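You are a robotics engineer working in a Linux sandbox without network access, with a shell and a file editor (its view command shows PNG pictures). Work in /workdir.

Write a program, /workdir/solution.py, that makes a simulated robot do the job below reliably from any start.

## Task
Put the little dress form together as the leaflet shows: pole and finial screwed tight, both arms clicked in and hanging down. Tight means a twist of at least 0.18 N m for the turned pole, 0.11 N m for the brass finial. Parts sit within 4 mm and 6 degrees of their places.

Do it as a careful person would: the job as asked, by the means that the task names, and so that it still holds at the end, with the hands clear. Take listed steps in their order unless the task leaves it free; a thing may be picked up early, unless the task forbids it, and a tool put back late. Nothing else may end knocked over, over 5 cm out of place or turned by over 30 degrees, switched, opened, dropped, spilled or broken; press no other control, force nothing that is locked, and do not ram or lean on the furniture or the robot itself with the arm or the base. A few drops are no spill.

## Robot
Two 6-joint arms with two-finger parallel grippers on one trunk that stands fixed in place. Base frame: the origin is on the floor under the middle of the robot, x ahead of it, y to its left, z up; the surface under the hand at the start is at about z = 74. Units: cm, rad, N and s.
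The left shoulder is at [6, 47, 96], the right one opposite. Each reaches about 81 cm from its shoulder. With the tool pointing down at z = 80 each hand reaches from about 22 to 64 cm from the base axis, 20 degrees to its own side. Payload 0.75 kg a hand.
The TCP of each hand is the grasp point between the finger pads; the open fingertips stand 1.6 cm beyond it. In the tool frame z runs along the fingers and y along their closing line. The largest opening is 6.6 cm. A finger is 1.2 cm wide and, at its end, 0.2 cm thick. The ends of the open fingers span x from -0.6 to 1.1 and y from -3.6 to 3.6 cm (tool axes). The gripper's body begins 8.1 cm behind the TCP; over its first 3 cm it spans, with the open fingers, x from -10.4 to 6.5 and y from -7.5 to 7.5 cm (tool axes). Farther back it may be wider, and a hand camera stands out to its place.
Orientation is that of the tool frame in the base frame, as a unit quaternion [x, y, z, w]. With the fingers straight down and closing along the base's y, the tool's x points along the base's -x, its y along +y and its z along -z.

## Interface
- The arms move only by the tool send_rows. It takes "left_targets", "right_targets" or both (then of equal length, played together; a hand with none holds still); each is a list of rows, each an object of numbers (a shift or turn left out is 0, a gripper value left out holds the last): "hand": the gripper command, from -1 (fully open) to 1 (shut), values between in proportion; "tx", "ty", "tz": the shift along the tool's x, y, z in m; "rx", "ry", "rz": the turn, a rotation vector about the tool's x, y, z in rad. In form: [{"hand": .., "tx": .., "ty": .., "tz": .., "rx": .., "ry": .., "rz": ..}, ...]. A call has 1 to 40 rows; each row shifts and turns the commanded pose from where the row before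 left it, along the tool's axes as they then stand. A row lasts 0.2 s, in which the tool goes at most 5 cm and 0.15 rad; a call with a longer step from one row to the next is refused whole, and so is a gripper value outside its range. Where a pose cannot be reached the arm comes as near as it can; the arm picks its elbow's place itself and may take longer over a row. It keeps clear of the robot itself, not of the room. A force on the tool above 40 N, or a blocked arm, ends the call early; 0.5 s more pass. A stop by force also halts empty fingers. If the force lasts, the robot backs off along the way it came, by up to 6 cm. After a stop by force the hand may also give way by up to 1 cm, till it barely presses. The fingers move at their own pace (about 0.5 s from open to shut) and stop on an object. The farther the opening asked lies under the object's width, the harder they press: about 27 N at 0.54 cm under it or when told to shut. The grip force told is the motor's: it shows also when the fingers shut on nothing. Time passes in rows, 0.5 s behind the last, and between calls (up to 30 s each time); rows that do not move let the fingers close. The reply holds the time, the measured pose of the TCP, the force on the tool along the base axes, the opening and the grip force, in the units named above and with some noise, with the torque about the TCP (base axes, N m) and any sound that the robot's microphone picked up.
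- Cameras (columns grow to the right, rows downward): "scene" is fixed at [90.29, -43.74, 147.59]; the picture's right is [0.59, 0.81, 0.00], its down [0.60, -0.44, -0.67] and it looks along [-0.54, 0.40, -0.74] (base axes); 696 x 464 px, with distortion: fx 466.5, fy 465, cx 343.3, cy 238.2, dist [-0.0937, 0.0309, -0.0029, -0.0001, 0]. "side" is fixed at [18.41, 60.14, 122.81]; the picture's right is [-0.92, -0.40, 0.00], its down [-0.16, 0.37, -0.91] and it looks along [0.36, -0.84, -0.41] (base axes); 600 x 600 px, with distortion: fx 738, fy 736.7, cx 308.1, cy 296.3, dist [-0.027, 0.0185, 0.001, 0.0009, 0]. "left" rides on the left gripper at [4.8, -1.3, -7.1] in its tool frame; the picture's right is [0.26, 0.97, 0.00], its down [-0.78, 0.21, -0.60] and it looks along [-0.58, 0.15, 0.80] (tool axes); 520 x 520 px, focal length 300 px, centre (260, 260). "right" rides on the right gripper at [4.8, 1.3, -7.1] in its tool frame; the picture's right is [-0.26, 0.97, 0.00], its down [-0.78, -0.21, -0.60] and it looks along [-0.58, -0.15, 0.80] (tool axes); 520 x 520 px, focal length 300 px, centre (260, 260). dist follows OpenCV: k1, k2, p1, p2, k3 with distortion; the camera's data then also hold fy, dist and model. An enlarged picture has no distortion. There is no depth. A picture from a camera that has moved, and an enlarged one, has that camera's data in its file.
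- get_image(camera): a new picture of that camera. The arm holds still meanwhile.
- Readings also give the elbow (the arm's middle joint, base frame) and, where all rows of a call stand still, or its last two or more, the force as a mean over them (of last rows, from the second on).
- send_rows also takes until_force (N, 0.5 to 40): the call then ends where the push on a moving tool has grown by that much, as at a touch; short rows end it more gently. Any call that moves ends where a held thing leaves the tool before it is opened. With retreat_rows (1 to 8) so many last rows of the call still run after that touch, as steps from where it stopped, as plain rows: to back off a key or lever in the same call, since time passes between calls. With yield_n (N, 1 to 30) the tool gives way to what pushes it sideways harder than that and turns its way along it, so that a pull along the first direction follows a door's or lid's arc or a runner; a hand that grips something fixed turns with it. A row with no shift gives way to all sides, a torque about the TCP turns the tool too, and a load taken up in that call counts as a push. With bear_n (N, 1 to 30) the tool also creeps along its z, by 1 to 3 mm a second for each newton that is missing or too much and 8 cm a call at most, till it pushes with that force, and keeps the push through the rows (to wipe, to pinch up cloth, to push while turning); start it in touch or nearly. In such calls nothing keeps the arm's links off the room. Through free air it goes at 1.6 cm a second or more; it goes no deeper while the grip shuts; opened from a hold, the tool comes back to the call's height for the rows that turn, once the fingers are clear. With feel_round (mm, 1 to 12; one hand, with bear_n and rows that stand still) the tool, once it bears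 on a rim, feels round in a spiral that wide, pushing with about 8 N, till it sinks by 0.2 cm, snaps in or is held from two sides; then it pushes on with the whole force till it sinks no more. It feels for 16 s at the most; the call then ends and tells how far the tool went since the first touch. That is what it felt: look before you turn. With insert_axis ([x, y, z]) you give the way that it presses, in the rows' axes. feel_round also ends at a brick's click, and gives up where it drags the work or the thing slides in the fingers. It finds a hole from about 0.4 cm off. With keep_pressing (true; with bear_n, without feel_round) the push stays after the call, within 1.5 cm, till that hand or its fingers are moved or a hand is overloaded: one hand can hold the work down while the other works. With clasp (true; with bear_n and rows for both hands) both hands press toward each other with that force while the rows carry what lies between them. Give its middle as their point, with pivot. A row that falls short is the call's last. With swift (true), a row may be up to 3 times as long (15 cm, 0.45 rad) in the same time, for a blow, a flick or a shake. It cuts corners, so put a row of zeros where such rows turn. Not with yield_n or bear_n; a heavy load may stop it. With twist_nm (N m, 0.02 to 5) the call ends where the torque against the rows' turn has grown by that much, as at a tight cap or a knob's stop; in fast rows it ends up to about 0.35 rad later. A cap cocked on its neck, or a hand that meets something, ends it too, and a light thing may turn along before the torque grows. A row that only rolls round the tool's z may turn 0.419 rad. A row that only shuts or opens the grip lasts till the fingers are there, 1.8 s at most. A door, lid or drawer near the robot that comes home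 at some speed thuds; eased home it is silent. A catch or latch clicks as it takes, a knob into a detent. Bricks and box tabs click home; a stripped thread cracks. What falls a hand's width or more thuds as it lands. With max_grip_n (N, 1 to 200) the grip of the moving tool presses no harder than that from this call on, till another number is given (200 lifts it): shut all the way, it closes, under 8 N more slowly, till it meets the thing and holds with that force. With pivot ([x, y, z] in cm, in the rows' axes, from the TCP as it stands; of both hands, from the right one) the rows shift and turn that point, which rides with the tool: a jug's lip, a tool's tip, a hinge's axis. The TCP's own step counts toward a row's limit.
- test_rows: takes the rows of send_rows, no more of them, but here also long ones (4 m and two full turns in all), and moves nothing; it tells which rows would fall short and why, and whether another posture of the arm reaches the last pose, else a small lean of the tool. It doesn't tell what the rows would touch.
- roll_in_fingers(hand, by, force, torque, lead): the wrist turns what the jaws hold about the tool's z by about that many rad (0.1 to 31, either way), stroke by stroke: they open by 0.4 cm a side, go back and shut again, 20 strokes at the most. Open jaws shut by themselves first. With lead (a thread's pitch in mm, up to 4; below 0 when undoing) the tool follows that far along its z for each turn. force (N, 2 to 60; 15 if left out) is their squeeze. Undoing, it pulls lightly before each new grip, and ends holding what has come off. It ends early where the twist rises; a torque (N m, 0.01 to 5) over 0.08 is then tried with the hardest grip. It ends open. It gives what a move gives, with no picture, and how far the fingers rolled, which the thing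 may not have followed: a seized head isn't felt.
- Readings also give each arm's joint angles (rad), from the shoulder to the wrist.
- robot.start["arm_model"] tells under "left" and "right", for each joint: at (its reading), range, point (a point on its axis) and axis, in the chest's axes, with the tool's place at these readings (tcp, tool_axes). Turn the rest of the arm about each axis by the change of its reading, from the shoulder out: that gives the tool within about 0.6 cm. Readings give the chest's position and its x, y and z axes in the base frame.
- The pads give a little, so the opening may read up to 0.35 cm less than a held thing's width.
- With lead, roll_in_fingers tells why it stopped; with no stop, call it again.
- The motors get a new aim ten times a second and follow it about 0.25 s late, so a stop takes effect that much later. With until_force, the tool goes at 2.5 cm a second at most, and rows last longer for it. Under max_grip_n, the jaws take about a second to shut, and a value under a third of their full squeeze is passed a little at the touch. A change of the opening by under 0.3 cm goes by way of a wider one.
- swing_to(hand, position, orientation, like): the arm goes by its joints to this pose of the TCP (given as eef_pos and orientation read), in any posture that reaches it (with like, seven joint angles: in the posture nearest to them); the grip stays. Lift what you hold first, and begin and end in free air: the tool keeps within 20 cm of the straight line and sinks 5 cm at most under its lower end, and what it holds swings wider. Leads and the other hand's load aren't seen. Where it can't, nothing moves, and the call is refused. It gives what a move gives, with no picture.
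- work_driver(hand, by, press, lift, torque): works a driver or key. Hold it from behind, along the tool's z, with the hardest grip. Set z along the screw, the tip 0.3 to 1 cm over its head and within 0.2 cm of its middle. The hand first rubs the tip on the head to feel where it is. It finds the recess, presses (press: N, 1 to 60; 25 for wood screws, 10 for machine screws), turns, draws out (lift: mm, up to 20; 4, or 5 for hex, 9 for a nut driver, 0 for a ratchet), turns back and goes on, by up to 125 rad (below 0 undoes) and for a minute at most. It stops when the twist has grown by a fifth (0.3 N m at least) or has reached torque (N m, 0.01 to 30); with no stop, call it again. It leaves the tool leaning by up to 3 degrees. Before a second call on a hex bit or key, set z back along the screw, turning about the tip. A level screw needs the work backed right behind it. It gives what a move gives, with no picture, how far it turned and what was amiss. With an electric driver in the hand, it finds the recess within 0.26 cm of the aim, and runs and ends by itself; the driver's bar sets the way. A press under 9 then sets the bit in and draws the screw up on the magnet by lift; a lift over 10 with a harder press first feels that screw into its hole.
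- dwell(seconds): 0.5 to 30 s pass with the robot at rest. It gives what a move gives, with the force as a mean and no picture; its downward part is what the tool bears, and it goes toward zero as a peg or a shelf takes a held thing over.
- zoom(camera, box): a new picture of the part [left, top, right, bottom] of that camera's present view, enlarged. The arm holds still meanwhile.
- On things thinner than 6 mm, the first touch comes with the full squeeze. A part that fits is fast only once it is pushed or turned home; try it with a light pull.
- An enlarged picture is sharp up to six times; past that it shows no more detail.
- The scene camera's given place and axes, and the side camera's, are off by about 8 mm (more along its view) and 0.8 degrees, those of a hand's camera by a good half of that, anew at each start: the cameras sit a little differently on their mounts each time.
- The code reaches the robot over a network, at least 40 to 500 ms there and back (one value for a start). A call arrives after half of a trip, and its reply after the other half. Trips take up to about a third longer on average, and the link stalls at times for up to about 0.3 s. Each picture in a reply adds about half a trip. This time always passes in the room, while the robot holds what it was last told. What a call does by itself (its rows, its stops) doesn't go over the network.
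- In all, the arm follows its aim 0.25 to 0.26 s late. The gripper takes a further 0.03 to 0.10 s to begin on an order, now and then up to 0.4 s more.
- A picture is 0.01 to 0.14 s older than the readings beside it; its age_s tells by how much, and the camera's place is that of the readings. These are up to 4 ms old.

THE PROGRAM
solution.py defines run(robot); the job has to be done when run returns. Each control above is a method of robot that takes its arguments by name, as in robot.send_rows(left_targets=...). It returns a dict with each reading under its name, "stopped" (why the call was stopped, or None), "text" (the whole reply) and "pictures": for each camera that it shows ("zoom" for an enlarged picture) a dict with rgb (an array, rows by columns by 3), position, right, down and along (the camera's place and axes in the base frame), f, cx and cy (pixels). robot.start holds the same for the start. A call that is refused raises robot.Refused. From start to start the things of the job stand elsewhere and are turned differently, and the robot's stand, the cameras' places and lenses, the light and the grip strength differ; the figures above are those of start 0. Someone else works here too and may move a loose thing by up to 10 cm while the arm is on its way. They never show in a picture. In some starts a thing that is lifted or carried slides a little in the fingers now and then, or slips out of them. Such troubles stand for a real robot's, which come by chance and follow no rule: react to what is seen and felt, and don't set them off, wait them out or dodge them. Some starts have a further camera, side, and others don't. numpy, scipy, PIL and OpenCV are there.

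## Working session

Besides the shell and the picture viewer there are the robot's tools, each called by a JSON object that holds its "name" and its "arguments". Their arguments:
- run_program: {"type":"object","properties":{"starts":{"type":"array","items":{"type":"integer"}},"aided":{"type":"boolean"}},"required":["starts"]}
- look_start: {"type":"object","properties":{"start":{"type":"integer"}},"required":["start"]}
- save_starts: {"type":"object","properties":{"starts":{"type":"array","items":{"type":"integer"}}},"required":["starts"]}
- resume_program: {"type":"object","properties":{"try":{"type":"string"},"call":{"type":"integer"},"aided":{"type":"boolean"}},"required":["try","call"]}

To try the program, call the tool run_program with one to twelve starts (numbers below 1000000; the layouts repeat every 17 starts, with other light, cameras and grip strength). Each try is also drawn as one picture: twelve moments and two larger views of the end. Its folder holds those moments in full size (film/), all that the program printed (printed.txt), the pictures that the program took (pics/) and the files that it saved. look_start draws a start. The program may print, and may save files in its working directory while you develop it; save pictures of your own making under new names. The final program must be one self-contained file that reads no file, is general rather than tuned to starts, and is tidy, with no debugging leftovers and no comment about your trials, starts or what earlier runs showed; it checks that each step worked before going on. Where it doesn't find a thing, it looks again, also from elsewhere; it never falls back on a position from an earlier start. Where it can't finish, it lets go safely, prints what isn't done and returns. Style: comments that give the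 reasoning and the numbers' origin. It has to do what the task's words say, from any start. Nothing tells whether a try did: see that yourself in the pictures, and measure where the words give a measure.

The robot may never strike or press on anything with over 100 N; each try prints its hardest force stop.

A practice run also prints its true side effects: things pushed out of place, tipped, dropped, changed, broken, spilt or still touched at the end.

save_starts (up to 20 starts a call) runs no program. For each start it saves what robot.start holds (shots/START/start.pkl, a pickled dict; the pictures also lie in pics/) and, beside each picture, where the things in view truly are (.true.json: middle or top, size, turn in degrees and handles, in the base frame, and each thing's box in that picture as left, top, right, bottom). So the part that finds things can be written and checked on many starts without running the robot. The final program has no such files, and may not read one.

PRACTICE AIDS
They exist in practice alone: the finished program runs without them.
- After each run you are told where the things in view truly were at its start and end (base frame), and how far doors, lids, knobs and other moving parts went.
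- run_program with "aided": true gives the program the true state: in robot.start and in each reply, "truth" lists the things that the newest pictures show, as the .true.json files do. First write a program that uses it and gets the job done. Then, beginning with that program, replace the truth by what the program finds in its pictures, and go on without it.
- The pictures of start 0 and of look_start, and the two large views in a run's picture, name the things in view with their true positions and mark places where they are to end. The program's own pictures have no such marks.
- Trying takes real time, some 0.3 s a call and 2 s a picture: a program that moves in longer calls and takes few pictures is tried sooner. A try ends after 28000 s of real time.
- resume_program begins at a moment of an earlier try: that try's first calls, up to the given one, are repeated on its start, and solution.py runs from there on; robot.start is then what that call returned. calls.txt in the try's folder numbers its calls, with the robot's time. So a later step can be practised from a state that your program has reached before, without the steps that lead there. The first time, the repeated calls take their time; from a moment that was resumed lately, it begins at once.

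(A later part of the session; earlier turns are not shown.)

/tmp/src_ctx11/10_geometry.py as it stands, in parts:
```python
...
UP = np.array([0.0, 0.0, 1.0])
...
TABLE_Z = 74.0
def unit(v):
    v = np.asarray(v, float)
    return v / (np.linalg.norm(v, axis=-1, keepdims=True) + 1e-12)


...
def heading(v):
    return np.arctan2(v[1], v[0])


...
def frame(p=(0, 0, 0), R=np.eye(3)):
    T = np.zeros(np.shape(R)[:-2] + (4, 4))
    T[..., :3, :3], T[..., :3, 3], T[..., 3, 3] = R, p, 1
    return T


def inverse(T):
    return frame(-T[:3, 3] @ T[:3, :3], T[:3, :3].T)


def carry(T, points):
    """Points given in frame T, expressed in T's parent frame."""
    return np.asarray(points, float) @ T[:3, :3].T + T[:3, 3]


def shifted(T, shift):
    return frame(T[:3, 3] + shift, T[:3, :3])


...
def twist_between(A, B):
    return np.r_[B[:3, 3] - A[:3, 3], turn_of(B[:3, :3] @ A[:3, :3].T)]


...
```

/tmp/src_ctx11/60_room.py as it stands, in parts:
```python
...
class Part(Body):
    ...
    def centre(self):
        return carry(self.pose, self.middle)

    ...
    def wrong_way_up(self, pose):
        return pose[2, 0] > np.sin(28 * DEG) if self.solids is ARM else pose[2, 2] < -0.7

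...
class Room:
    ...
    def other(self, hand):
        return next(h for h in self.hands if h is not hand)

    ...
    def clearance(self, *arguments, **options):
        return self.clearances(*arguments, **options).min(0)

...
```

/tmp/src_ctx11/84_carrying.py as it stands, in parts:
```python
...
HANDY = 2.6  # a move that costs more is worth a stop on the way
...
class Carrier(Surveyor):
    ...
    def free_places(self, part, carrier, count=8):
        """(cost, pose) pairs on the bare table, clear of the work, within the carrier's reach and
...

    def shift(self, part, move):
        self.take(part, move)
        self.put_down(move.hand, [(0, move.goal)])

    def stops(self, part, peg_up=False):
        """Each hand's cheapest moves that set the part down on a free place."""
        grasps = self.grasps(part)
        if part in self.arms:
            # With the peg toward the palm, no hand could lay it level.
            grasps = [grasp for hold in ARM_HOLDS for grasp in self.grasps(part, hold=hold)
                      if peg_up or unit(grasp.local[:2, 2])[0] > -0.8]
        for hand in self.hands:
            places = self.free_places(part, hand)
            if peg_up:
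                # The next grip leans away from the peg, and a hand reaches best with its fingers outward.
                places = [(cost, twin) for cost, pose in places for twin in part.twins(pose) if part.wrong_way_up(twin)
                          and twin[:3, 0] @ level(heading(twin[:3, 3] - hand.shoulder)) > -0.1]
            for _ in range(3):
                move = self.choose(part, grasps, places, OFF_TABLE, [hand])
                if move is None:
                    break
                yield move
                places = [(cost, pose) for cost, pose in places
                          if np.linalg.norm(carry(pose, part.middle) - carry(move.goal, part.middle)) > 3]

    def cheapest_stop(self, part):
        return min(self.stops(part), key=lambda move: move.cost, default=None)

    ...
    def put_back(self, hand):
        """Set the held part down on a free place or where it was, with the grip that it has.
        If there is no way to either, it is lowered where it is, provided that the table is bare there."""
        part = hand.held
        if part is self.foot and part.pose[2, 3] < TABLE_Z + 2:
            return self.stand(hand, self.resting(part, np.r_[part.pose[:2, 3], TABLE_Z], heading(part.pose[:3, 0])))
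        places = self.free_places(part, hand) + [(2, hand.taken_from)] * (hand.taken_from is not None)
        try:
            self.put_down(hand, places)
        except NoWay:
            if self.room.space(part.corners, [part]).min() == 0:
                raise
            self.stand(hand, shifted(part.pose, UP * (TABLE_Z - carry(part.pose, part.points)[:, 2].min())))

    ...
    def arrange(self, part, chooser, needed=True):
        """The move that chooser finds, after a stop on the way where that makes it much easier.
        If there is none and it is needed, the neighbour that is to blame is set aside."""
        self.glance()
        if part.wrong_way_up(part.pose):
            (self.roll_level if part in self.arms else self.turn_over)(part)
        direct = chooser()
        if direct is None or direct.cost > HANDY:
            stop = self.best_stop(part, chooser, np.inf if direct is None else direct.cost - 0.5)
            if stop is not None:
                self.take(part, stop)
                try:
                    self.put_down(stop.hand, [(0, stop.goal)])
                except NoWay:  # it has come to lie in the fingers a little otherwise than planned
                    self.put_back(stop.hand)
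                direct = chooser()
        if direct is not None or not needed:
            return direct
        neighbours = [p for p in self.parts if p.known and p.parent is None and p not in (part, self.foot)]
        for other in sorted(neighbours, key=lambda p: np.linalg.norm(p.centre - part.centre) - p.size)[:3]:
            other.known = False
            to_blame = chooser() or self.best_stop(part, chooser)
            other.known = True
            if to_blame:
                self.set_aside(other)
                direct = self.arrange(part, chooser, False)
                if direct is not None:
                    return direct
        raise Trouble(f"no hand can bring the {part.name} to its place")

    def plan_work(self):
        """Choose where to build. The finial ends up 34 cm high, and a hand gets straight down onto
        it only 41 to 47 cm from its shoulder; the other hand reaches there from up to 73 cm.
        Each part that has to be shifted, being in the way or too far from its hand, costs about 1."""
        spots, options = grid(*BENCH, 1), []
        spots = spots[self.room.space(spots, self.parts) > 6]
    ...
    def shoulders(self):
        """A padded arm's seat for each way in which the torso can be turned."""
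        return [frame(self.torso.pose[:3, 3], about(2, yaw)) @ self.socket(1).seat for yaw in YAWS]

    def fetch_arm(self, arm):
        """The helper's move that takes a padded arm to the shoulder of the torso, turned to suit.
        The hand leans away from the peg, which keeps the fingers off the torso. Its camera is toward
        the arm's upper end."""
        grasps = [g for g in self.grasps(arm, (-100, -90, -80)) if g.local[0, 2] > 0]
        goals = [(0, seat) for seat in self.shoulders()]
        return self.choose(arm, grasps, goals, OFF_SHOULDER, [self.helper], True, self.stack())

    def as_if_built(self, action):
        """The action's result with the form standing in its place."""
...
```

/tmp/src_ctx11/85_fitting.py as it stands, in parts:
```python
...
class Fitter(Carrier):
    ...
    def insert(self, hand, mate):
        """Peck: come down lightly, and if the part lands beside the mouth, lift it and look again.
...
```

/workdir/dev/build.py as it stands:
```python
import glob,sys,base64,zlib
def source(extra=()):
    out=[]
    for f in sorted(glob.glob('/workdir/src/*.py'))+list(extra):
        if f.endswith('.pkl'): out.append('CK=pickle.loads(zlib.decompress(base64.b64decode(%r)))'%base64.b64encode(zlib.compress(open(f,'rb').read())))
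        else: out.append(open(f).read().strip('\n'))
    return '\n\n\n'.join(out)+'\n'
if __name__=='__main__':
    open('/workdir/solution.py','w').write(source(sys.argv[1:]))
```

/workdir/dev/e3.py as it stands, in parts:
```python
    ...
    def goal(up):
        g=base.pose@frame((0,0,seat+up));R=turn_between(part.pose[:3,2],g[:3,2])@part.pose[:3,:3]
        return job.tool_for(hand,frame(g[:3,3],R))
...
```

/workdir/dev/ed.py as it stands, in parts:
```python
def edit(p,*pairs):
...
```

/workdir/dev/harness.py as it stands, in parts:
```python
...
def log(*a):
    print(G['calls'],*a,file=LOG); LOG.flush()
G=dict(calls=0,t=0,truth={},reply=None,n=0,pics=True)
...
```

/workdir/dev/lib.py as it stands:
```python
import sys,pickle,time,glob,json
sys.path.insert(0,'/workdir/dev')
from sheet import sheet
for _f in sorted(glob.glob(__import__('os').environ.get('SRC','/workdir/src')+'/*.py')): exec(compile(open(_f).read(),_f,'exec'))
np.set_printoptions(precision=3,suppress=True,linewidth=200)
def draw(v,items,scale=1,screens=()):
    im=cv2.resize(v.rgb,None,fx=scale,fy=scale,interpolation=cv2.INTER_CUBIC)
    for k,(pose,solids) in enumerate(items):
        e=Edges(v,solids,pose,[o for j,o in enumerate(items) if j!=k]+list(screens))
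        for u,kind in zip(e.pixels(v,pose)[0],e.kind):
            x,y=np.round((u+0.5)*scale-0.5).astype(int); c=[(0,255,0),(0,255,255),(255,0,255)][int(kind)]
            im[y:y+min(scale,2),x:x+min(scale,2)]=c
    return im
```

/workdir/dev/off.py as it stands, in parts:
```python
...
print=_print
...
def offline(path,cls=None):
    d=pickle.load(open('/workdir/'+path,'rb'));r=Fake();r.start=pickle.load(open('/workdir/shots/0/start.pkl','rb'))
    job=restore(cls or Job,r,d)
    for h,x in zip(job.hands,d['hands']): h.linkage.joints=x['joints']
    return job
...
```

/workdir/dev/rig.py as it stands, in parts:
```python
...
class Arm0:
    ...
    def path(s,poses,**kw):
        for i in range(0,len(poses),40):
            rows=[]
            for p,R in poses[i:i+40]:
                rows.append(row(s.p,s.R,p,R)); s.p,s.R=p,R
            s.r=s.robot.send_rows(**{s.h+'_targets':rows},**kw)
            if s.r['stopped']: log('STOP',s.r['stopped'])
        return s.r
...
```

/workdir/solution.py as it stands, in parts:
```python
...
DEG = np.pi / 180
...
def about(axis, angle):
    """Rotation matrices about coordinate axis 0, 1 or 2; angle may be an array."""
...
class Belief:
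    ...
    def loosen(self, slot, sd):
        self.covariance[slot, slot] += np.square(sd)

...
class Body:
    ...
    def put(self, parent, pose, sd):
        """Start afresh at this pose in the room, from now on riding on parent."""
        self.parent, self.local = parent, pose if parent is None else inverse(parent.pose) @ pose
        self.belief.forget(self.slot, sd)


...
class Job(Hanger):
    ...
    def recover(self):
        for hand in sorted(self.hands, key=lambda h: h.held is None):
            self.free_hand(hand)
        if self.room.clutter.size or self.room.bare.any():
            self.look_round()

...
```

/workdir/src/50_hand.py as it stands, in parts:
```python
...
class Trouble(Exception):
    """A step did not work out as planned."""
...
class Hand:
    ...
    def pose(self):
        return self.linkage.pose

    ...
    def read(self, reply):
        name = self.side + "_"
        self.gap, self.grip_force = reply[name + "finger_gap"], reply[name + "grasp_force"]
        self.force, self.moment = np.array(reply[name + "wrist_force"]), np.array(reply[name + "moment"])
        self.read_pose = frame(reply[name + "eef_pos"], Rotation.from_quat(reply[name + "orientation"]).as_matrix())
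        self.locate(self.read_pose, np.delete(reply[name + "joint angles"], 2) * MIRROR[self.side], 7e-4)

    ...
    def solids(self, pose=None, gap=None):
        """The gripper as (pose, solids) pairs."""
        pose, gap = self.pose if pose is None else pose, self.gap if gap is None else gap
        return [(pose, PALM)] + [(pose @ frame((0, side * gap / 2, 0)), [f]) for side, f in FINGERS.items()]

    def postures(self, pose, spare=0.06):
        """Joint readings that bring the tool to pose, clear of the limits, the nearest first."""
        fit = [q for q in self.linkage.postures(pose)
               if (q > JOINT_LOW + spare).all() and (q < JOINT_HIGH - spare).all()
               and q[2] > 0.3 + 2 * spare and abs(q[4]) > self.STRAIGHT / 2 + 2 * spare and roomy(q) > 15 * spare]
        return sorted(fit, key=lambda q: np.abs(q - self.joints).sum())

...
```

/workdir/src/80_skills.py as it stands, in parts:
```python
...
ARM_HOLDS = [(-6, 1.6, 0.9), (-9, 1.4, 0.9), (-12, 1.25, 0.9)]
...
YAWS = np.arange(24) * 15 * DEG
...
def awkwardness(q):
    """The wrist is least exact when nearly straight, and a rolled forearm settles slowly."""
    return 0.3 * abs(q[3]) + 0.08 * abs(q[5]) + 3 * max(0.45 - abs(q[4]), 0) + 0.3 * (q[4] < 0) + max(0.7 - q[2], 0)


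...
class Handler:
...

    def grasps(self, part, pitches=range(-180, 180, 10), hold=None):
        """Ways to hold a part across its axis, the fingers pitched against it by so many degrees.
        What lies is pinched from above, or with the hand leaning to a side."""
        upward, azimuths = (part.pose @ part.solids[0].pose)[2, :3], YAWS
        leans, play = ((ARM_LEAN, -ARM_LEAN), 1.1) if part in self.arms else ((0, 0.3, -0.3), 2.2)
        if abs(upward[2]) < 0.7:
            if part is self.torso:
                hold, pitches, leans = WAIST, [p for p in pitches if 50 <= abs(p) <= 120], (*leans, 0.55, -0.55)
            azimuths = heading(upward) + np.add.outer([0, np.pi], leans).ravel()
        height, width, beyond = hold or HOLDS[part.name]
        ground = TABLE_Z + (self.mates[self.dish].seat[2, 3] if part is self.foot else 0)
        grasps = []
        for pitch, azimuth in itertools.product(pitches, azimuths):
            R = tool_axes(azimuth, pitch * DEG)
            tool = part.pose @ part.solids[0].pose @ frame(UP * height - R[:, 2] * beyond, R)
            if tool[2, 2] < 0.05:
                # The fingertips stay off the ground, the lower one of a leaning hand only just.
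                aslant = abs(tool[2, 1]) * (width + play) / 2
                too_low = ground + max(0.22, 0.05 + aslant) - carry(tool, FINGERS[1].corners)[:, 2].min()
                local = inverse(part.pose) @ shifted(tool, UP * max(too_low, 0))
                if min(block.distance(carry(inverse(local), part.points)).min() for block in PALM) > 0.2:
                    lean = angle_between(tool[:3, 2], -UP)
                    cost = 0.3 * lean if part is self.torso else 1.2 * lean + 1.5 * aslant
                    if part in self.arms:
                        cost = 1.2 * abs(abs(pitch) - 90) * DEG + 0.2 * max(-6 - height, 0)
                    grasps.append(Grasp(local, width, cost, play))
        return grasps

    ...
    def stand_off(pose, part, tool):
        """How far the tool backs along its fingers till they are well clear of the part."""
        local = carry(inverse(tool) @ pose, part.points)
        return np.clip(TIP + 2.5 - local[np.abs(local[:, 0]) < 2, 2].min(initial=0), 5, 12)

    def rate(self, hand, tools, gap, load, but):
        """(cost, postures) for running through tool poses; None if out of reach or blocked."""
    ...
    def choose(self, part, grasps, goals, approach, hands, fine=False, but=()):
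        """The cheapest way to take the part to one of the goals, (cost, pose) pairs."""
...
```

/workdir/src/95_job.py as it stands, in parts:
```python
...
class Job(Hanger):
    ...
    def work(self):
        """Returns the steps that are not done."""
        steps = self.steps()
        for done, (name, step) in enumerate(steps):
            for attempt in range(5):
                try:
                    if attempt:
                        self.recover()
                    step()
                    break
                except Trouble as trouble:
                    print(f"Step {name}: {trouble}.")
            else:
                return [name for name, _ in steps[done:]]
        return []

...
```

```bash
cd /workdir; cat > /tmp/a162.py <<'E'
exec(open('/workdir/dev/off.py').read())
import time
job=offline('runs/054_start162/st/651.pkl')
arm=[a for a in job.arms if a.parent is None][0]
np.set_printoptions(precision=2,suppress=True)
print(arm.pose, arm.centre, arm.wrong_way_up(arm.pose), job.worker.side)
for hold in [None]+ARM_HOLDS:
    gs=job.grasps(arm,hold=hold)
    for hand in job.hands:
        n=0;ok=[];clear=[]
        for g in gs:
            tool=arm.pose@g.local
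            if hand.postures(tool):
                n+=1
                back=job.stand_off(arm.pose,arm,tool)
                way=[tool,shifted(tool,UP*3),tool@frame((0,0,-back/2)),tool@frame((0,0,-back))]
                r=job.rate(hand,way,g.gap,[],[arm])
                q=hand.postures(tool)[0]
                clear.append((round(float(job.room.clearance(hand,[q],g.gap,[],[arm,job.room.other(hand)],TABLE_Z-1.5,2).min()),1),round(float(unit(g.local[:2,2])[0]),2),round(g.cost,2),bool(r)))
        print(hold,hand.side,len(gs),n,clear)
print([ (m.hand.side,m.cost) for m in job.stops(arm)])
E
python3 /tmp/a162.py 2>&1 | tail -20 | cut -c1-700; for r in 044_start111 045_start128 048_start145; do echo $r; grep -E ">> (arrange|take) padded" runs/$r/log.txt | cut -c1-120; done
```

```text
[[-0.07  0.02  1.   64.31]
 [-1.   -0.01 -0.07 -4.84]
 [ 0.01 -1.    0.02 74.99]
 [ 0.    0.    0.    1.  ]] [58.03 -3.53 74.84] False left
None left 61 0 []
None right 61 0 []
(-6, 1.6, 0.9) left 71 0 []
(-6, 1.6, 0.9) right 71 6 [(-0.1, -0.27, 1.05, False), (1.6, -0.29, 0.84, True), (1.6, -0.31, 0.63, True), (1.5, -0.31, 0.63, True), (1.5, -0.29, 0.84, True), (1.4, -0.27, 1.05, False)]
(-9, 1.4, 0.9) left 63 6 [(-3.7, 0.41, 1.65, False), (-3.5, 0.39, 1.44, False), (-3.6, 0.37, 1.23, False), (-3.6, 0.37, 1.23, False), (-3.5, 0.39, 1.44, False), (-3.7, 0.41, 1.65, False)]
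(-9, 1.4, 0.9) right 63 10 [(-2.8, -0.23, 1.86, False), (-0.1, -0.27, 1.65, False), (1.2, -0.29, 1.44, True), (1.6, -0.31, 1.23, True), (1.6, -0.32, 1.02, True), (1.5, -0.32, 1.02, True), (1.5, -0.31, 1.23, True), (1.2, -0.29, 1.44, True), (1.0, -0.27, 1.65, False), (-0.4, -0.23, 1.86, False)]
(-12, 1.25, 0.9) left 60 11 [(-2.9, 0.44, 2.46, False), (-2.5, 0.41, 2.25, False), (-3.7, 0.39, 2.04, False), (-3.5, 0.37, 1.83, False), (-3.5, 0.36, 1.62, False), (-3.6, 0.36, 1.62, False), (-3.5, 0.37, 1.83, False), (-3.6, 0.39, 2.04, False), (-2.5, 0.41, 2.25, False), (-0.4, 0.44, 2.46, False), (-1.1, 0.5, 2.67, False)]
(-12, 1.25, 0.9) right 60 12 [(-2.8, -0.23, 2.46, False), (-0.1, -0.27, 2.25, False), (1.0, -0.29, 2.04, True), (1.0, -0.31, 1.83, True), (1.6, -0.32, 1.62, True), (1.5, -0.34, 1.41, True), (1.5, -0.34, 1.41, True), (1.5, -0.32, 1.62, True), (1.0, -0.31, 1.83, True), (1.0, -0.29, 2.04, True), (1.0, -0.27, 2.25, False), (-0.4, -0.23, 2.46, False)]
[('right', np.float64(2.5142295908686263)), ('right', np.float64(2.941518117392956)), ('right', np.float64(2.972139281914523))]
044_start111
58 >> arrange padded arm   right cost 0.9 pitch 89 -> [ 35.   9. 100.] cpu 0.3
60 >> arrange padded arm   None cpu 1.7
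283 >> arrange padded arm   right cost 0.9 pitch 89 -> [ 35.   9. 100.] cpu 0.3
285 >> arrange padded arm   None cpu 1.5
524 >> arrange padded arm  right cost 0.9 pitch 89 -> [ 35.   9. 100.] cpu 0.5
536 >> take padded arm right cost 0.9 pitch 89 -> [ 35.   9. 100.]
581 >> take padded arm right cost 2.6 pitch 121 -> [37.  2. 75.]
614 >> arrange padded arm  right cost 1.2 pitch 99 -> [ 33.  10. 100.] cpu 6.4
624 >> take padded arm right cost 1.2 pitch 99 -> [ 33.  10. 100.]
045_start128
69 >> arrange padded arm   right cost 1.0 pitch 89 -> [ 37.  10. 100.] cpu 0.5
71 >> take padded arm right cost 5.6 pitch 101 -> [50. -2. 75.]
112 >> arrange padded arm   right cost 1.1 pitch 89 -> [ 37.   9. 100.] cpu 0.4
114 >> take padded arm right cost 5.4 pitch 101 -> [50. -2. 75.]
158 >> arrange padded arm   right cost 1.1 pitch 89 -> [ 37.   9. 100.] cpu 0.2
160 >> take padded arm right cost 4.9 pitch 101 -> [50. -2. 75.]
204 >> arrange padded arm   right cost 1.1 pitch 89 -> [ 40.  12. 100.] cpu 0.2
206 >> arrange padded arm   None cpu 0.8
455 >> arrange padded arm   right cost 1.1 pitch 89 -> [ 37.   9. 100.] cpu 0.3
457 >> arrange padded arm   None cpu 1.0
689 >> arrange padded arm  right cost 1.0 pitch 89 -> [ 37.   9. 100.] cpu 0.3
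709 >> take padded arm right cost 1.0 pitch 89 -> [ 37.   9. 100.]
758 >> take padded arm right cost 3.3 pitch 121 -> [ 41. -13.  75.]
789 >> arrange padded arm  right cost 0.8 pitch 89 -> [ 32.  10. 100.] cpu 5.6
799 >> take padded arm right cost 0.8 pitch 89 -> [ 32.  10. 100.]
048_start145
68 >> arrange padded arm   right cost 1.0 pitch 89 -> [ 37.  10. 100.] cpu 0.3
70 >> take padded arm right cost 5.6 pitch 101 -> [50. -2. 75.]
101 >> arrange padded arm   None cpu 2.8
332 >> arrange padded arm   right cost 1.0 pitch 89 -> [ 37.  10. 100.] cpu 0.3
334 >> take padded arm right cost 4.8 pitch 101 -> [50. -2. 75.]
365 >> arrange padded arm   None cpu 4.6
595 >> arrange padded arm  right cost 1.0 pitch 89 -> [ 37.  10. 100.] cpu 0.2
615 >> take padded arm right cost 1.0 pitch 89 -> [ 37.  10. 100.]
663 >> take padded arm right cost 3.0 pitch 101 -> [ 49. -10.  75.]
696 >> arrange padded arm  right cost 1.2 pitch 99 -> [ 33.  11. 100.] cpu 4.6
706 >> take padded arm right cost 1.2 pitch 99 -> [ 33.  11. 100.]
```

```bash
cd /workdir; python3 - <<'E'
import sys; sys.path.insert(0,'dev')
from ed import edit
edit('src/80_skills.py',('''    def grasps(self, part, pitches=range(-180, 180, 10), hold=None):
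        """Ways to hold a part across its axis, the fingers pitched against it by so many degrees.
        What lies is pinched from above, or with the hand leaning to a side."""
        upward, azimuths = (part.pose @ part.solids[0].pose)[2, :3], YAWS
''','''    def grasps(self, part, pitches=range(-180, 180, 10), hold=None, pose=None):
        """Ways to hold a part across its axis, the fingers pitched against it by so many degrees.
        What lies is pinched from above, or with the hand leaning to a side."""
        pose = part.pose if pose is None else pose
        upward, azimuths = (pose @ part.solids[0].pose)[2, :3], YAWS
'''),('''            tool = part.pose @ part.solids[0].pose @ frame(UP * height''','''            tool = pose @ part.solids[0].pose @ frame(UP * height'''),
('''local = inverse(part.pose) @ shifted(tool, UP * max(too_low, 0))''','''local = inverse(pose) @ shifted(tool, UP * max(too_low, 0))'''))
edit('src/84_carrying.py',('''    def shift(self, part, move):
''','''    def hanging_grasps(self, arm, pose=None):
        """To hang a padded arm, the hand leans away from the peg, which keeps the fingers off the
        torso. Its camera is toward the arm's upper end."""
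        return [grasp for grasp in self.grasps(arm, (-100, -90, -80), pose=pose) if grasp.local[0, 2] > 0]

    def handy_places(self, part, carrier):
        """Free places, those of a padded arm weighted by how well the helper then gets at it.
        One where it does not at all costs as much as a further stop."""
        places = self.free_places(part, carrier)
        if part not in self.arms or not places:
            return places
        grasps = self.hanging_grasps(part, places[0][1])
        onward = [min((awkwardness(q) for grasp in grasps for q in self.helper.postures(pose @ grasp.local, 0.15)),
                      default=2 * HANDY) for _, pose in places]
        return [(cost + extra - min(onward), pose) for (cost, pose), extra in zip(places, onward)]

    def shift(self, part, move):
'''),('''            places = self.free_places(part, hand)
            if peg_up:
''','''            places = (self.free_places if peg_up else self.handy_places)(part, hand)
            if peg_up:
'''),('''places = self.free_places(part, hand) + [(2''','''places = self.handy_places(part, hand) + [(2'''),
('''        """The helper's move that takes a padded arm to the shoulder of the torso, turned to suit.
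        The hand leans away from the peg, which keeps the fingers off the torso. Its camera is toward
        the arm's upper end."""
        grasps = [g for g in self.grasps(arm, (-100, -90, -80)) if g.local[0, 2] > 0]
        goals = [(0, seat) for seat in self.shoulders()]
        return self.choose(arm, grasps, goals,''','''        """The helper's move that takes a padded arm to the shoulder of the torso, turned to suit."""
        goals = [(0, seat) for seat in self.shoulders()]
        return self.choose(arm, self.hanging_grasps(arm), goals,'''),
('''        If there is none and it is needed, the neighbour that is to blame is set aside."""''',
'''        If there is none and it is needed, the neighbour that is to blame is set aside, or else
        the part itself, to go on from there."""'''),
('''                if direct is not None:
                    return direct
        raise Trouble(f"no hand can bring''','''                if direct is not None:
                    return direct
        stop = self.cheapest_stop(part)
        if stop is not None and np.linalg.norm(twist_between(part.pose, stop.goal)[:3]) > 3:
            self.shift(part, stop)
            direct = self.arrange(part, chooser, False)
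            if direct is not None:
                return direct
        raise Trouble(f"no hand can bring'''))
edit('src/95_job.py',('for attempt in range(5):','for attempt in range(7):'))
E
cat > /tmp/a162.py <<'E'
exec(open('/workdir/dev/off.py').read())
import time
np.set_printoptions(precision=2,suppress=True)
for st,built in (('054_start162/st/651',0),('054_start162/st/74',1),('054_start162/st/352',1)):
    job=offline('runs/%s.pkl'%st)
    arm=max([a for a in job.arms if a.parent is None],key=lambda a:a.centre[1])
    ch=(lambda: job.as_if_built(lambda: job.fetch_arm(arm))) if built else (lambda: job.fetch_arm(arm))
    t=time.time();here=arm.local
    for m in job.stops(arm):
        arm.local=m.goal; o=ch(); arm.local=here
        print(st,m.hand.side,round(m.cost,2),carry(m.goal,arm.middle),np.degrees(heading(m.goal[:3,2])).round(),o and round(o.cost,2))
    print(time.time()-t)
E
python3 /tmp/a162.py 2>&1 | tail -30 | cut -c1-200; grep -n "PRINT" runs/04[458]_*/log.txt | grep -E "shoulder|reach there" | cut -c1-220; cat /tmp/mall.sh
```

```text
054_start162/st/651 right 3.21 [33.28 -5.11 74.85] -82.0 0.9
054_start162/st/651 right 3.71 [38.45 -9.57 74.85] 38.0 0.94
054_start162/st/651 right 3.77 [38.45 -3.57 74.85] 38.0 None
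1.3871142864227295
054_start162/st/74 left 9.84 [41.89 33.72 74.85] -172.0 None
054_start162/st/74 left 9.87 [41.73  0.32 74.85] -22.0 None
054_start162/st/74 left 9.88 [37.32 31.27 74.85] -112.0 None
054_start162/st/74 right 9.14 [58.11 -3.72 74.85] 8.0 None
054_start162/st/74 right 9.6 [60.11 -7.72 74.85] 8.0 None
1.5859122276306152
054_start162/st/352 left 8.62 [47.28 10.89 74.85] -82.0 None
054_start162/st/352 left 8.79 [51.28 14.89 74.85] -82.0 None
054_start162/st/352 left 8.85 [51.28  8.89 74.85] -82.0 None
054_start162/st/352 right 9.09 [56.45 -1.57 74.85] 38.0 None
1.9262051582336426
runs/048_start143/log.txt:814:636 PRINT Step 8, the first padded arm: the right arm does not reach there. ['add_arms', 'hang', 'take', 'glide', 'line', 'posture']
cd /workdir; export OMP_NUM_THREADS=1 OPENBLAS_NUM_THREADS=1
(python3 dev/mock.py ${A:-0 1 2 3 4 5 6 7 8} > /tmp/m1.txt 2>&1 &  python3 dev/mock.py ${B:-9 10 11 12 13 14 15 16} > /tmp/m2.txt 2>&1; wait)
cat /tmp/m1.txt /tmp/m2.txt | sed -e "s/ cpu [0-9]*\.[0-9]$//" -e "s/cost //; s/pitch /p/; s/    arrange /  /; s/[(')]//g; s/ -> .*//; s/left/L/; s/right/R/; s/  */ /g; s/\(iron\|pin\|turned\|brass\|linen\|neck\|padded\) //g; s/, \([LR]\)/ \1/; s/plan_work//; s/array//" | tr '\n' ';' | sed 's/START/\nS/g' | cut -c1-420; echo
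```

```bash
cd /workdir; python3 dev/build.py; (bash /tmp/mall.sh > /tmp/mall.out 2>&1 &) ; sleep 3; grep -n -E "take linen|STEP 5|STEP 6" -A1 runs/054_start812345/log.txt | cut -c1-150; awk '/take linen/{f=1} f&&n++<32' runs/054_start812345/log.txt | cut -c1-130; grep -n "def restore" -A22 dev/harness.py | cut -c1-220; grep -n "^def run" -A30 dev/harness.py | cut -c1-200; grep -n "solution\|src" dev/lib.py dev/mock.py | head -5
```

```text
409:305 == STEP 5 5, the torso t 604.4 real 667 cpu 53
410-306 v306_scene f842 foot 1.01/1/0.5, dish 0.95/1/0.8, torso 0.90/1/1.0, cap 1.01/0/1.0, collar 0.87/0/0.6, finial 0.97/0/1.0, pole 0.94/0/0.5, arm
--
419:311 >> take linen torso right cost 1.4 pitch 60 -> [35. 14. 84.]
420-312  r follow29 29.41 -28.58 96.46 F -0 4 -0.4 q [ 1.15 -0.38  2.69 -1.49  0.88  2.19]
--
481:361 == STEP 6 6, the neck cap t 688.0 real 770 cpu 59
482-362 v362_scene f842 foot 1.01/0/0.5, dish 0.94/0/0.8, cap 1.01/0/1.0, finial 0.97/0/1.0, torso 0.99/0/0.3, pole 0.94/0/0.4, arm 0.79/0/1.0, arm 0.
311 >> take linen torso right cost 1.4 pitch 60 -> [35. 14. 84.]
312  r follow29 29.41 -28.58 96.46 F -0 4 -0.4 q [ 1.15 -0.38  2.69 -1.49  0.88  2.19]
313 v313_right f497 torso 0.90/4/0.5 d[0.07 0.17 0.18]
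314  r grip1 29.39 -28.89 96.30 F 1 0 0.0 gap 4.9 0.0
315  r follow8 32.13 -28.44 94.59 F -1 -1 -1.4
316 v316_right f407 torso 0.92/1/0.5
317  r feed 32.82 -28.27 94.38 F -3 -3 0.2
317      left [-0.11  0.07  0.05]
318  r feed 33.20 -28.06 94.17 F -2 -2 0.3
318      left [ 0.02 -0.06 -0.04]
319  r feed 33.61 -27.99 94.15 F -2 -2 0.8
319      left [-0.09 -0.09 -0.2 ]
320  r feed 33.68 -28.06 93.83 F -3 -2 -0.9
320      left [ 0.05  0.01 -0.  ]
321  r grip1 33.96 -27.92 94.21 F -1 -2 4.2 gap 2.63 20.9
322  r follow7 33.76 -28.17 97.03 F -1 -3 -2.0
323 v323_right f300 torso 0.92/0/0.4
324  r follow39 34.49 13.98 109.44 F 4 8 -0.9 q [ 1.13  0.52  1.03 -0.09  0.62  0.14]
325 v325_right f300 torso 0.89/1/0.4
326  l follow23 25.18 19.93 95.64 F 0 -0 -1.9 q [-1.2  -0.33  2.46  0.84  0.52 -1.33]
326 >> aim left    True cpu 0.2
327 v327_left f300 foot 1.01/0/0.3, dish 0.94/5/0.7 d[-0.12  0.03  0.04], pole 0.91/3/0.6, collar 0.88/4/0.9, cap 1.00/0/1.0, fini
327 >> insert right 
328  r follow6 34.70 13.28 110.79 F 1 1 -3.8
329  r feed 34.48 13.48 110.93 F 1 3 0.9
330 v330_left f300 foot 1.01/2/0.2, dish 0.94/2/0.7, pole 0.88/1/0.6, cap 1.00/1/1.0, collar 0.84/2/0.9, finial 0.97/1/1.0, arm 0.
331 v331_right f300 torso 0.90/1/0.4
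332  r feed 34.59 13.42 110.40 F 0 3 -0.1
333  r feed 34.64 13.34 110.06 F -0 2 -0.3
334  r feed 34.40 13.44 109.94 F -1 -1 -0.4
335  r feed 34.46 13.48 109.60 F 4 7 0.7
336  r feed 34.44 13.44 109.35 F 4 8 -0.3
82:def restore(cls,robot,d):
83-    pics={}
84-    for n,(f,c,size) in d['lens'].items():
85-        pics[n]=dict(rgb=np.zeros((size[1],size[0],3),np.uint8),position=[0,0,0],right=[1,0,0],down=[0,1,0],along=[0,0,1],f=f,cx=c[0]+.5,cy=c[1]+.5)
86-    robot.start=dict(robot.start if 'left_eef_pos' in robot.start else robot.dwell(seconds=0.5),pictures=pics)
87-    job=cls(robot)
88-    for n,x in zip(job.belief.nodes,d['nodes']):
89-        if x: n.local=x[0];n.parent=None if x[1] is None else job.belief.nodes[x[1]];n.known=x[2];n.upset=isinstance(n,Part) and (not n.known or abs(n.local[2,2])<.7 and n.solids is not ARM or n.solids is ARM and n.lo
90-    for h,x in zip(job.hands,d['hands']):
91-        for k in('mount','command','way','shut','way_out','strength','holding_gap'): setattr(h,k,x.get(k,1.))
92-        h.linkage.errors=x['err'];h.held=None if x['held'] is None else job.parts[x['held']]
93-    job.belief.covariance=d['cov'];vars(job.room).update(d['room']);G['calls']=d['calls']
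94-    if d['worker'] is not None: job.worker,job.helper,job.place=job.hands[d['worker']],job.hands[1-d['worker']],d['place']
95-    return job
96-def mv(m): return 'None' if m is None else '%s cost %.1f pitch %.0f -> %s'%(m.hand.side,m.cost,angle_between(-m.grasp.local[:3,2],UP)/DEG if m.grasp else 0,m.goal[:3,3].round(0))
97-def loud(cls,name,fmt=None,cmp=False):
98-    f=getattr(cls,name)
99-    def g(s,*a,**k):
100-        nm=[x.name if isinstance(x,Part) else x.side if isinstance(x,Hand) else mv(x) if isinstance(x,Move) else '' for x in a];t=time.process_time();held=[x.held for x in a if isinstance(x,Hand) and x.held]
101-        if not fmt: log('>>',name,*nm)
102-        r=f(s,*a,**k)
103-        if fmt: log('>>',name,*nm,fmt(s,r),'cpu %.1f'%(time.process_time()-t))
104-        if cmp: compare(s,*[x for x in a if isinstance(x,Part)] or held)
149:def run(robot):
150-    global T0;T0=time.time()
151-    robot=Spy(robot)
152-    try: main(robot)
153-    except Exception: log(traceback.format_exc())
dev/lib.py:4:for _f in sorted(glob.glob(__import__('os').environ.get('SRC','/workdir/src')+'/*.py')): exec(compile(open(_f).read(),_f,'exec'))
```

```bash
cd /workdir; sed -n 128,149p dev/harness.py | cut -c1-230; cat dev/build.py | cut -c1-200; python3 - <<'E'
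exec(open('/workdir/dev/off.py').read())
job=offline('runs/054_start812345/st/325.pkl')
np.set_printoptions(precision=2,suppress=True)
print(job.right.pose, job.right.joints, job.torso.local)
E
```

```text
            if i>=G.get('stop',99): raise SystemExit
            log('== STEP',i,name,'t',G['t'],'real %.0f cpu %.0f'%(time.time()-T0,time.process_time()));step()
            if i==0: compare(job);cv2.imwrite('map.png',(job.room.bare*120+job.room.covered(job.parts)*100).astype(np.uint8)[::-1,::-1]);log(job.room.reaches.T)
        return name,f
    steps=[wrap(i,*s) for i,s in enumerate(job.steps())][first:];job.steps=lambda:steps
    try: finish(job)
    except SystemExit: pass
    log('END t',G['t'],'real %.0f cpu %.0f'%(time.time()-T0,time.process_time()))
T0=time.time()
def seed_from_truth(job,truth,sd=0.5):
    for t in truth:
        c=np.array(t['centre']);cand=[p for p in job.parts if p.name==t['name']]
        if not cand or any(p.known and np.linalg.norm(p.centre-c)<4 for p in cand): continue
        p=[p for p in cand if not p.known]
        if not p: continue
        p=p[0];yaw=t['yaw']*DEG
        if p.name=='padded arm':
            x=level(yaw+np.pi/2);z=level(yaw)*np.sign(np.cos(yaw))+UP*.022;R=np.c_[x,np.cross(z,x),z]
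            o=c-R@p.middle;o[2]=74.99;p.put(None,frame(o,R),[sd,sd,.03,.015,.01,.05])
        else: p.put(None,frame([c[0],c[1],74],about(2,yaw)),[sd,sd,.01,.001,.001,.05*(p is job.torso)])
        p.known=True
def run(robot):
import glob,sys,base64,zlib
def source(extra=()):
    out=[]
    for f in sorted(glob.glob('/workdir/src/*.py'))+list(extra):
        if f.endswith('.pkl'): out.append('CK=pickle.loads(zlib.decompress(base64.b64decode(%r)))'%base64.b64encode(zlib.compress(open(f,'rb').read())))
        else: out.append(open(f).read().strip('\n'))
    return '\n\n\n'.join(out)+'\n'
if __name__=='__main__':
    open('/workdir/solution.py','w').write(source(sys.argv[1:]))
[[ -0.24  -0.88   0.4   34.43]
 [ -0.46   0.47   0.75  14.  ]
 [ -0.86  -0.01  -0.52 109.41]
 [  0.     0.     0.     1.  ]] [ 1.13  0.52  1.03 -0.08  0.62  0.14] [[ 0.26  0.41 -0.87 17.23]
 [ 0.84 -0.54  0.    0.01]
 [-0.47 -0.74 -0.49 10.43]
 [ 0.    0.    0.    1.  ]]
```

```bash
cd /workdir; sed -n 112,127p dev/harness.py | cut -c1-250; cat /tmp/mall.out | head -5; grep -c START /tmp/m1.txt /tmp/m2.txt
```

```text
for n in 'take put_down let_go insert confirm straddle steady present plug press recover free_hand look_round regrip turn_over'.split(): loud(Job,n,cmp=n in('put_down','confirm'))
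_T=Trouble.__init__
def _ti(s,*a): _T(s,*a);G['where']=[f.name for f in traceback.extract_stack()[-9:-1] if f.name not in('g','<lambda>')]
Trouble.__init__=_ti
_print=print
def print(*a,**k):
    _print(*a,**k)
    if not k: log('PRINT',*a,G.get('where'))
def main(robot):
    job=restore(Job,robot,CK) if 'CK' in globals() else Job(robot);first=CK['step'] if 'CK' in globals() else 0
    G['job']=job
    def wrap(i,name,step):
        def f():
            if G.get('step')!=i:
                G['step']=i
                if i>first: checkpoint(job,i)
/tmp/m1.txt:0
/tmp/m2.txt:0
```

```bash
cd /workdir; cat > /tmp/hook.py <<'E'
_restore=restore
def restore(cls,robot,d):
    job=_restore(cls,robot,d)
    for h in job.hands: h.command,h.way=h.joints,np.zeros(6)
    h=job.right
    job.foot.local=shifted(job.foot.local,[0.3,0.5,0]);job.belief.loosen(job.foot.slot,[.3,.3,0,0,0,0])
    yaw=heading(job.torso.pose[:3,0])
    log('yaw was',yaw/DEG)
    R=about(2,179*DEG)
    job.torso.put(h.linkage,frame(carry(h.pose,(0,0,1))-19.3*UP,R),[.2,.2,.2,.02,.02,.1])
    h.held,h.holding_gap,h.shut=job.torso,2.63,True
    G['job']=job;G['stop']=6
    try: job.recover()
    except Trouble as t: log('TROUBLE',t)
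    return job
E
python3 dev/build.py dev/harness.py /tmp/hook.py runs/054_start812345/st/325.pkl; python3 -m py_compile solution.py
```

```text
(no output)
```

{"name": "resume_program", "arguments": {"try": "052_start812345", "call": 403}}

```text
start 812345: the program ran to its end; ended at 892 s after 80 calls; force stops 0; side effects: none; picture: runs/055_start812345/film.png
truly, at the start (base frame, cm): iron foot middle [42.3, -12.1, 76.0], turned -92.0 degrees; pin dish middle [54.9, 4.5, 74.7], turned 68.0 degrees; brass collar middle [56.3, -4.2, 74.7], turned 36.0 degrees; linen torso middle [33.9, -28.5, 84.9], turned 128.0 degrees; neck cap middle [31.9, -2.2, 74.5], turned -25.0 degrees; padded arm middle [51.2, -27.0, 74.9], turned -5.0 degrees; padded arm middle [49.1, -21.1, 74.9], turned -180.0 degrees; turned pole middle [47.8, -0.9, 80.3], turned -90.0 degrees; brass finial middle [30.3, -9.9, 75.8], turned -157.0 degrees; full bobbin middle [50.5, 14.7, 74.6], turned -90.0 degrees; full bobbin middle [50.5, 20.0, 74.6], turned -90.0 degrees; cotton reel middle [56.5, 14.7, 76.2], turned -90.0 degrees; cotton reel middle [56.5, 20.0, 76.2], turned -90.0 degrees; full bobbin middle [50.5, 25.3, 74.6], turned -90.0 degrees; cotton reel middle [56.5, 25.3, 76.2], turned -90.0 degrees; full bobbin middle [50.5, 30.6, 74.6], turned -90.0 degrees
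truly, at the end (base frame, cm): iron foot middle [34.8, 14.0, 76.0], turned -92.0 degrees; pin dish middle [34.8, 14.1, 76.9], turned -27.0 degrees; brass collar middle [34.8, 14.1, 83.7], turned 37.0 degrees; linen torso middle [34.8, 14.0, 95.3], turned 125.0 degrees; neck cap middle [31.9, -2.2, 74.5], turned -25.0 degrees; padded arm middle [51.2, -27.0, 74.9], turned -5.0 degrees; padded arm middle [49.1, -21.1, 74.9], turned -180.0 degrees; turned pole middle [34.8, 14.0, 82.9], turned -116.0 degrees; brass finial middle [30.3, -9.9, 75.8], turned -157.0 degrees; full bobbin middle [50.5, 14.7, 74.6], turned -90.0 degrees; full bobbin middle [50.5, 20.0, 74.6], turned -90.0 degrees; cotton reel middle [56.5, 14.7, 76.2], turned -90.0 degrees; full bobbin middle [50.5, 25.3, 74.6], turned -90.0 degrees; cotton reel middle [56.5, 20.0, 76.2], turned -90.0 degrees; full bobbin middle [50.5, 30.6, 74.6], turned -90.0 degrees; cotton reel middle [56.5, 25.3, 76.2], turned -90.0 degrees
```

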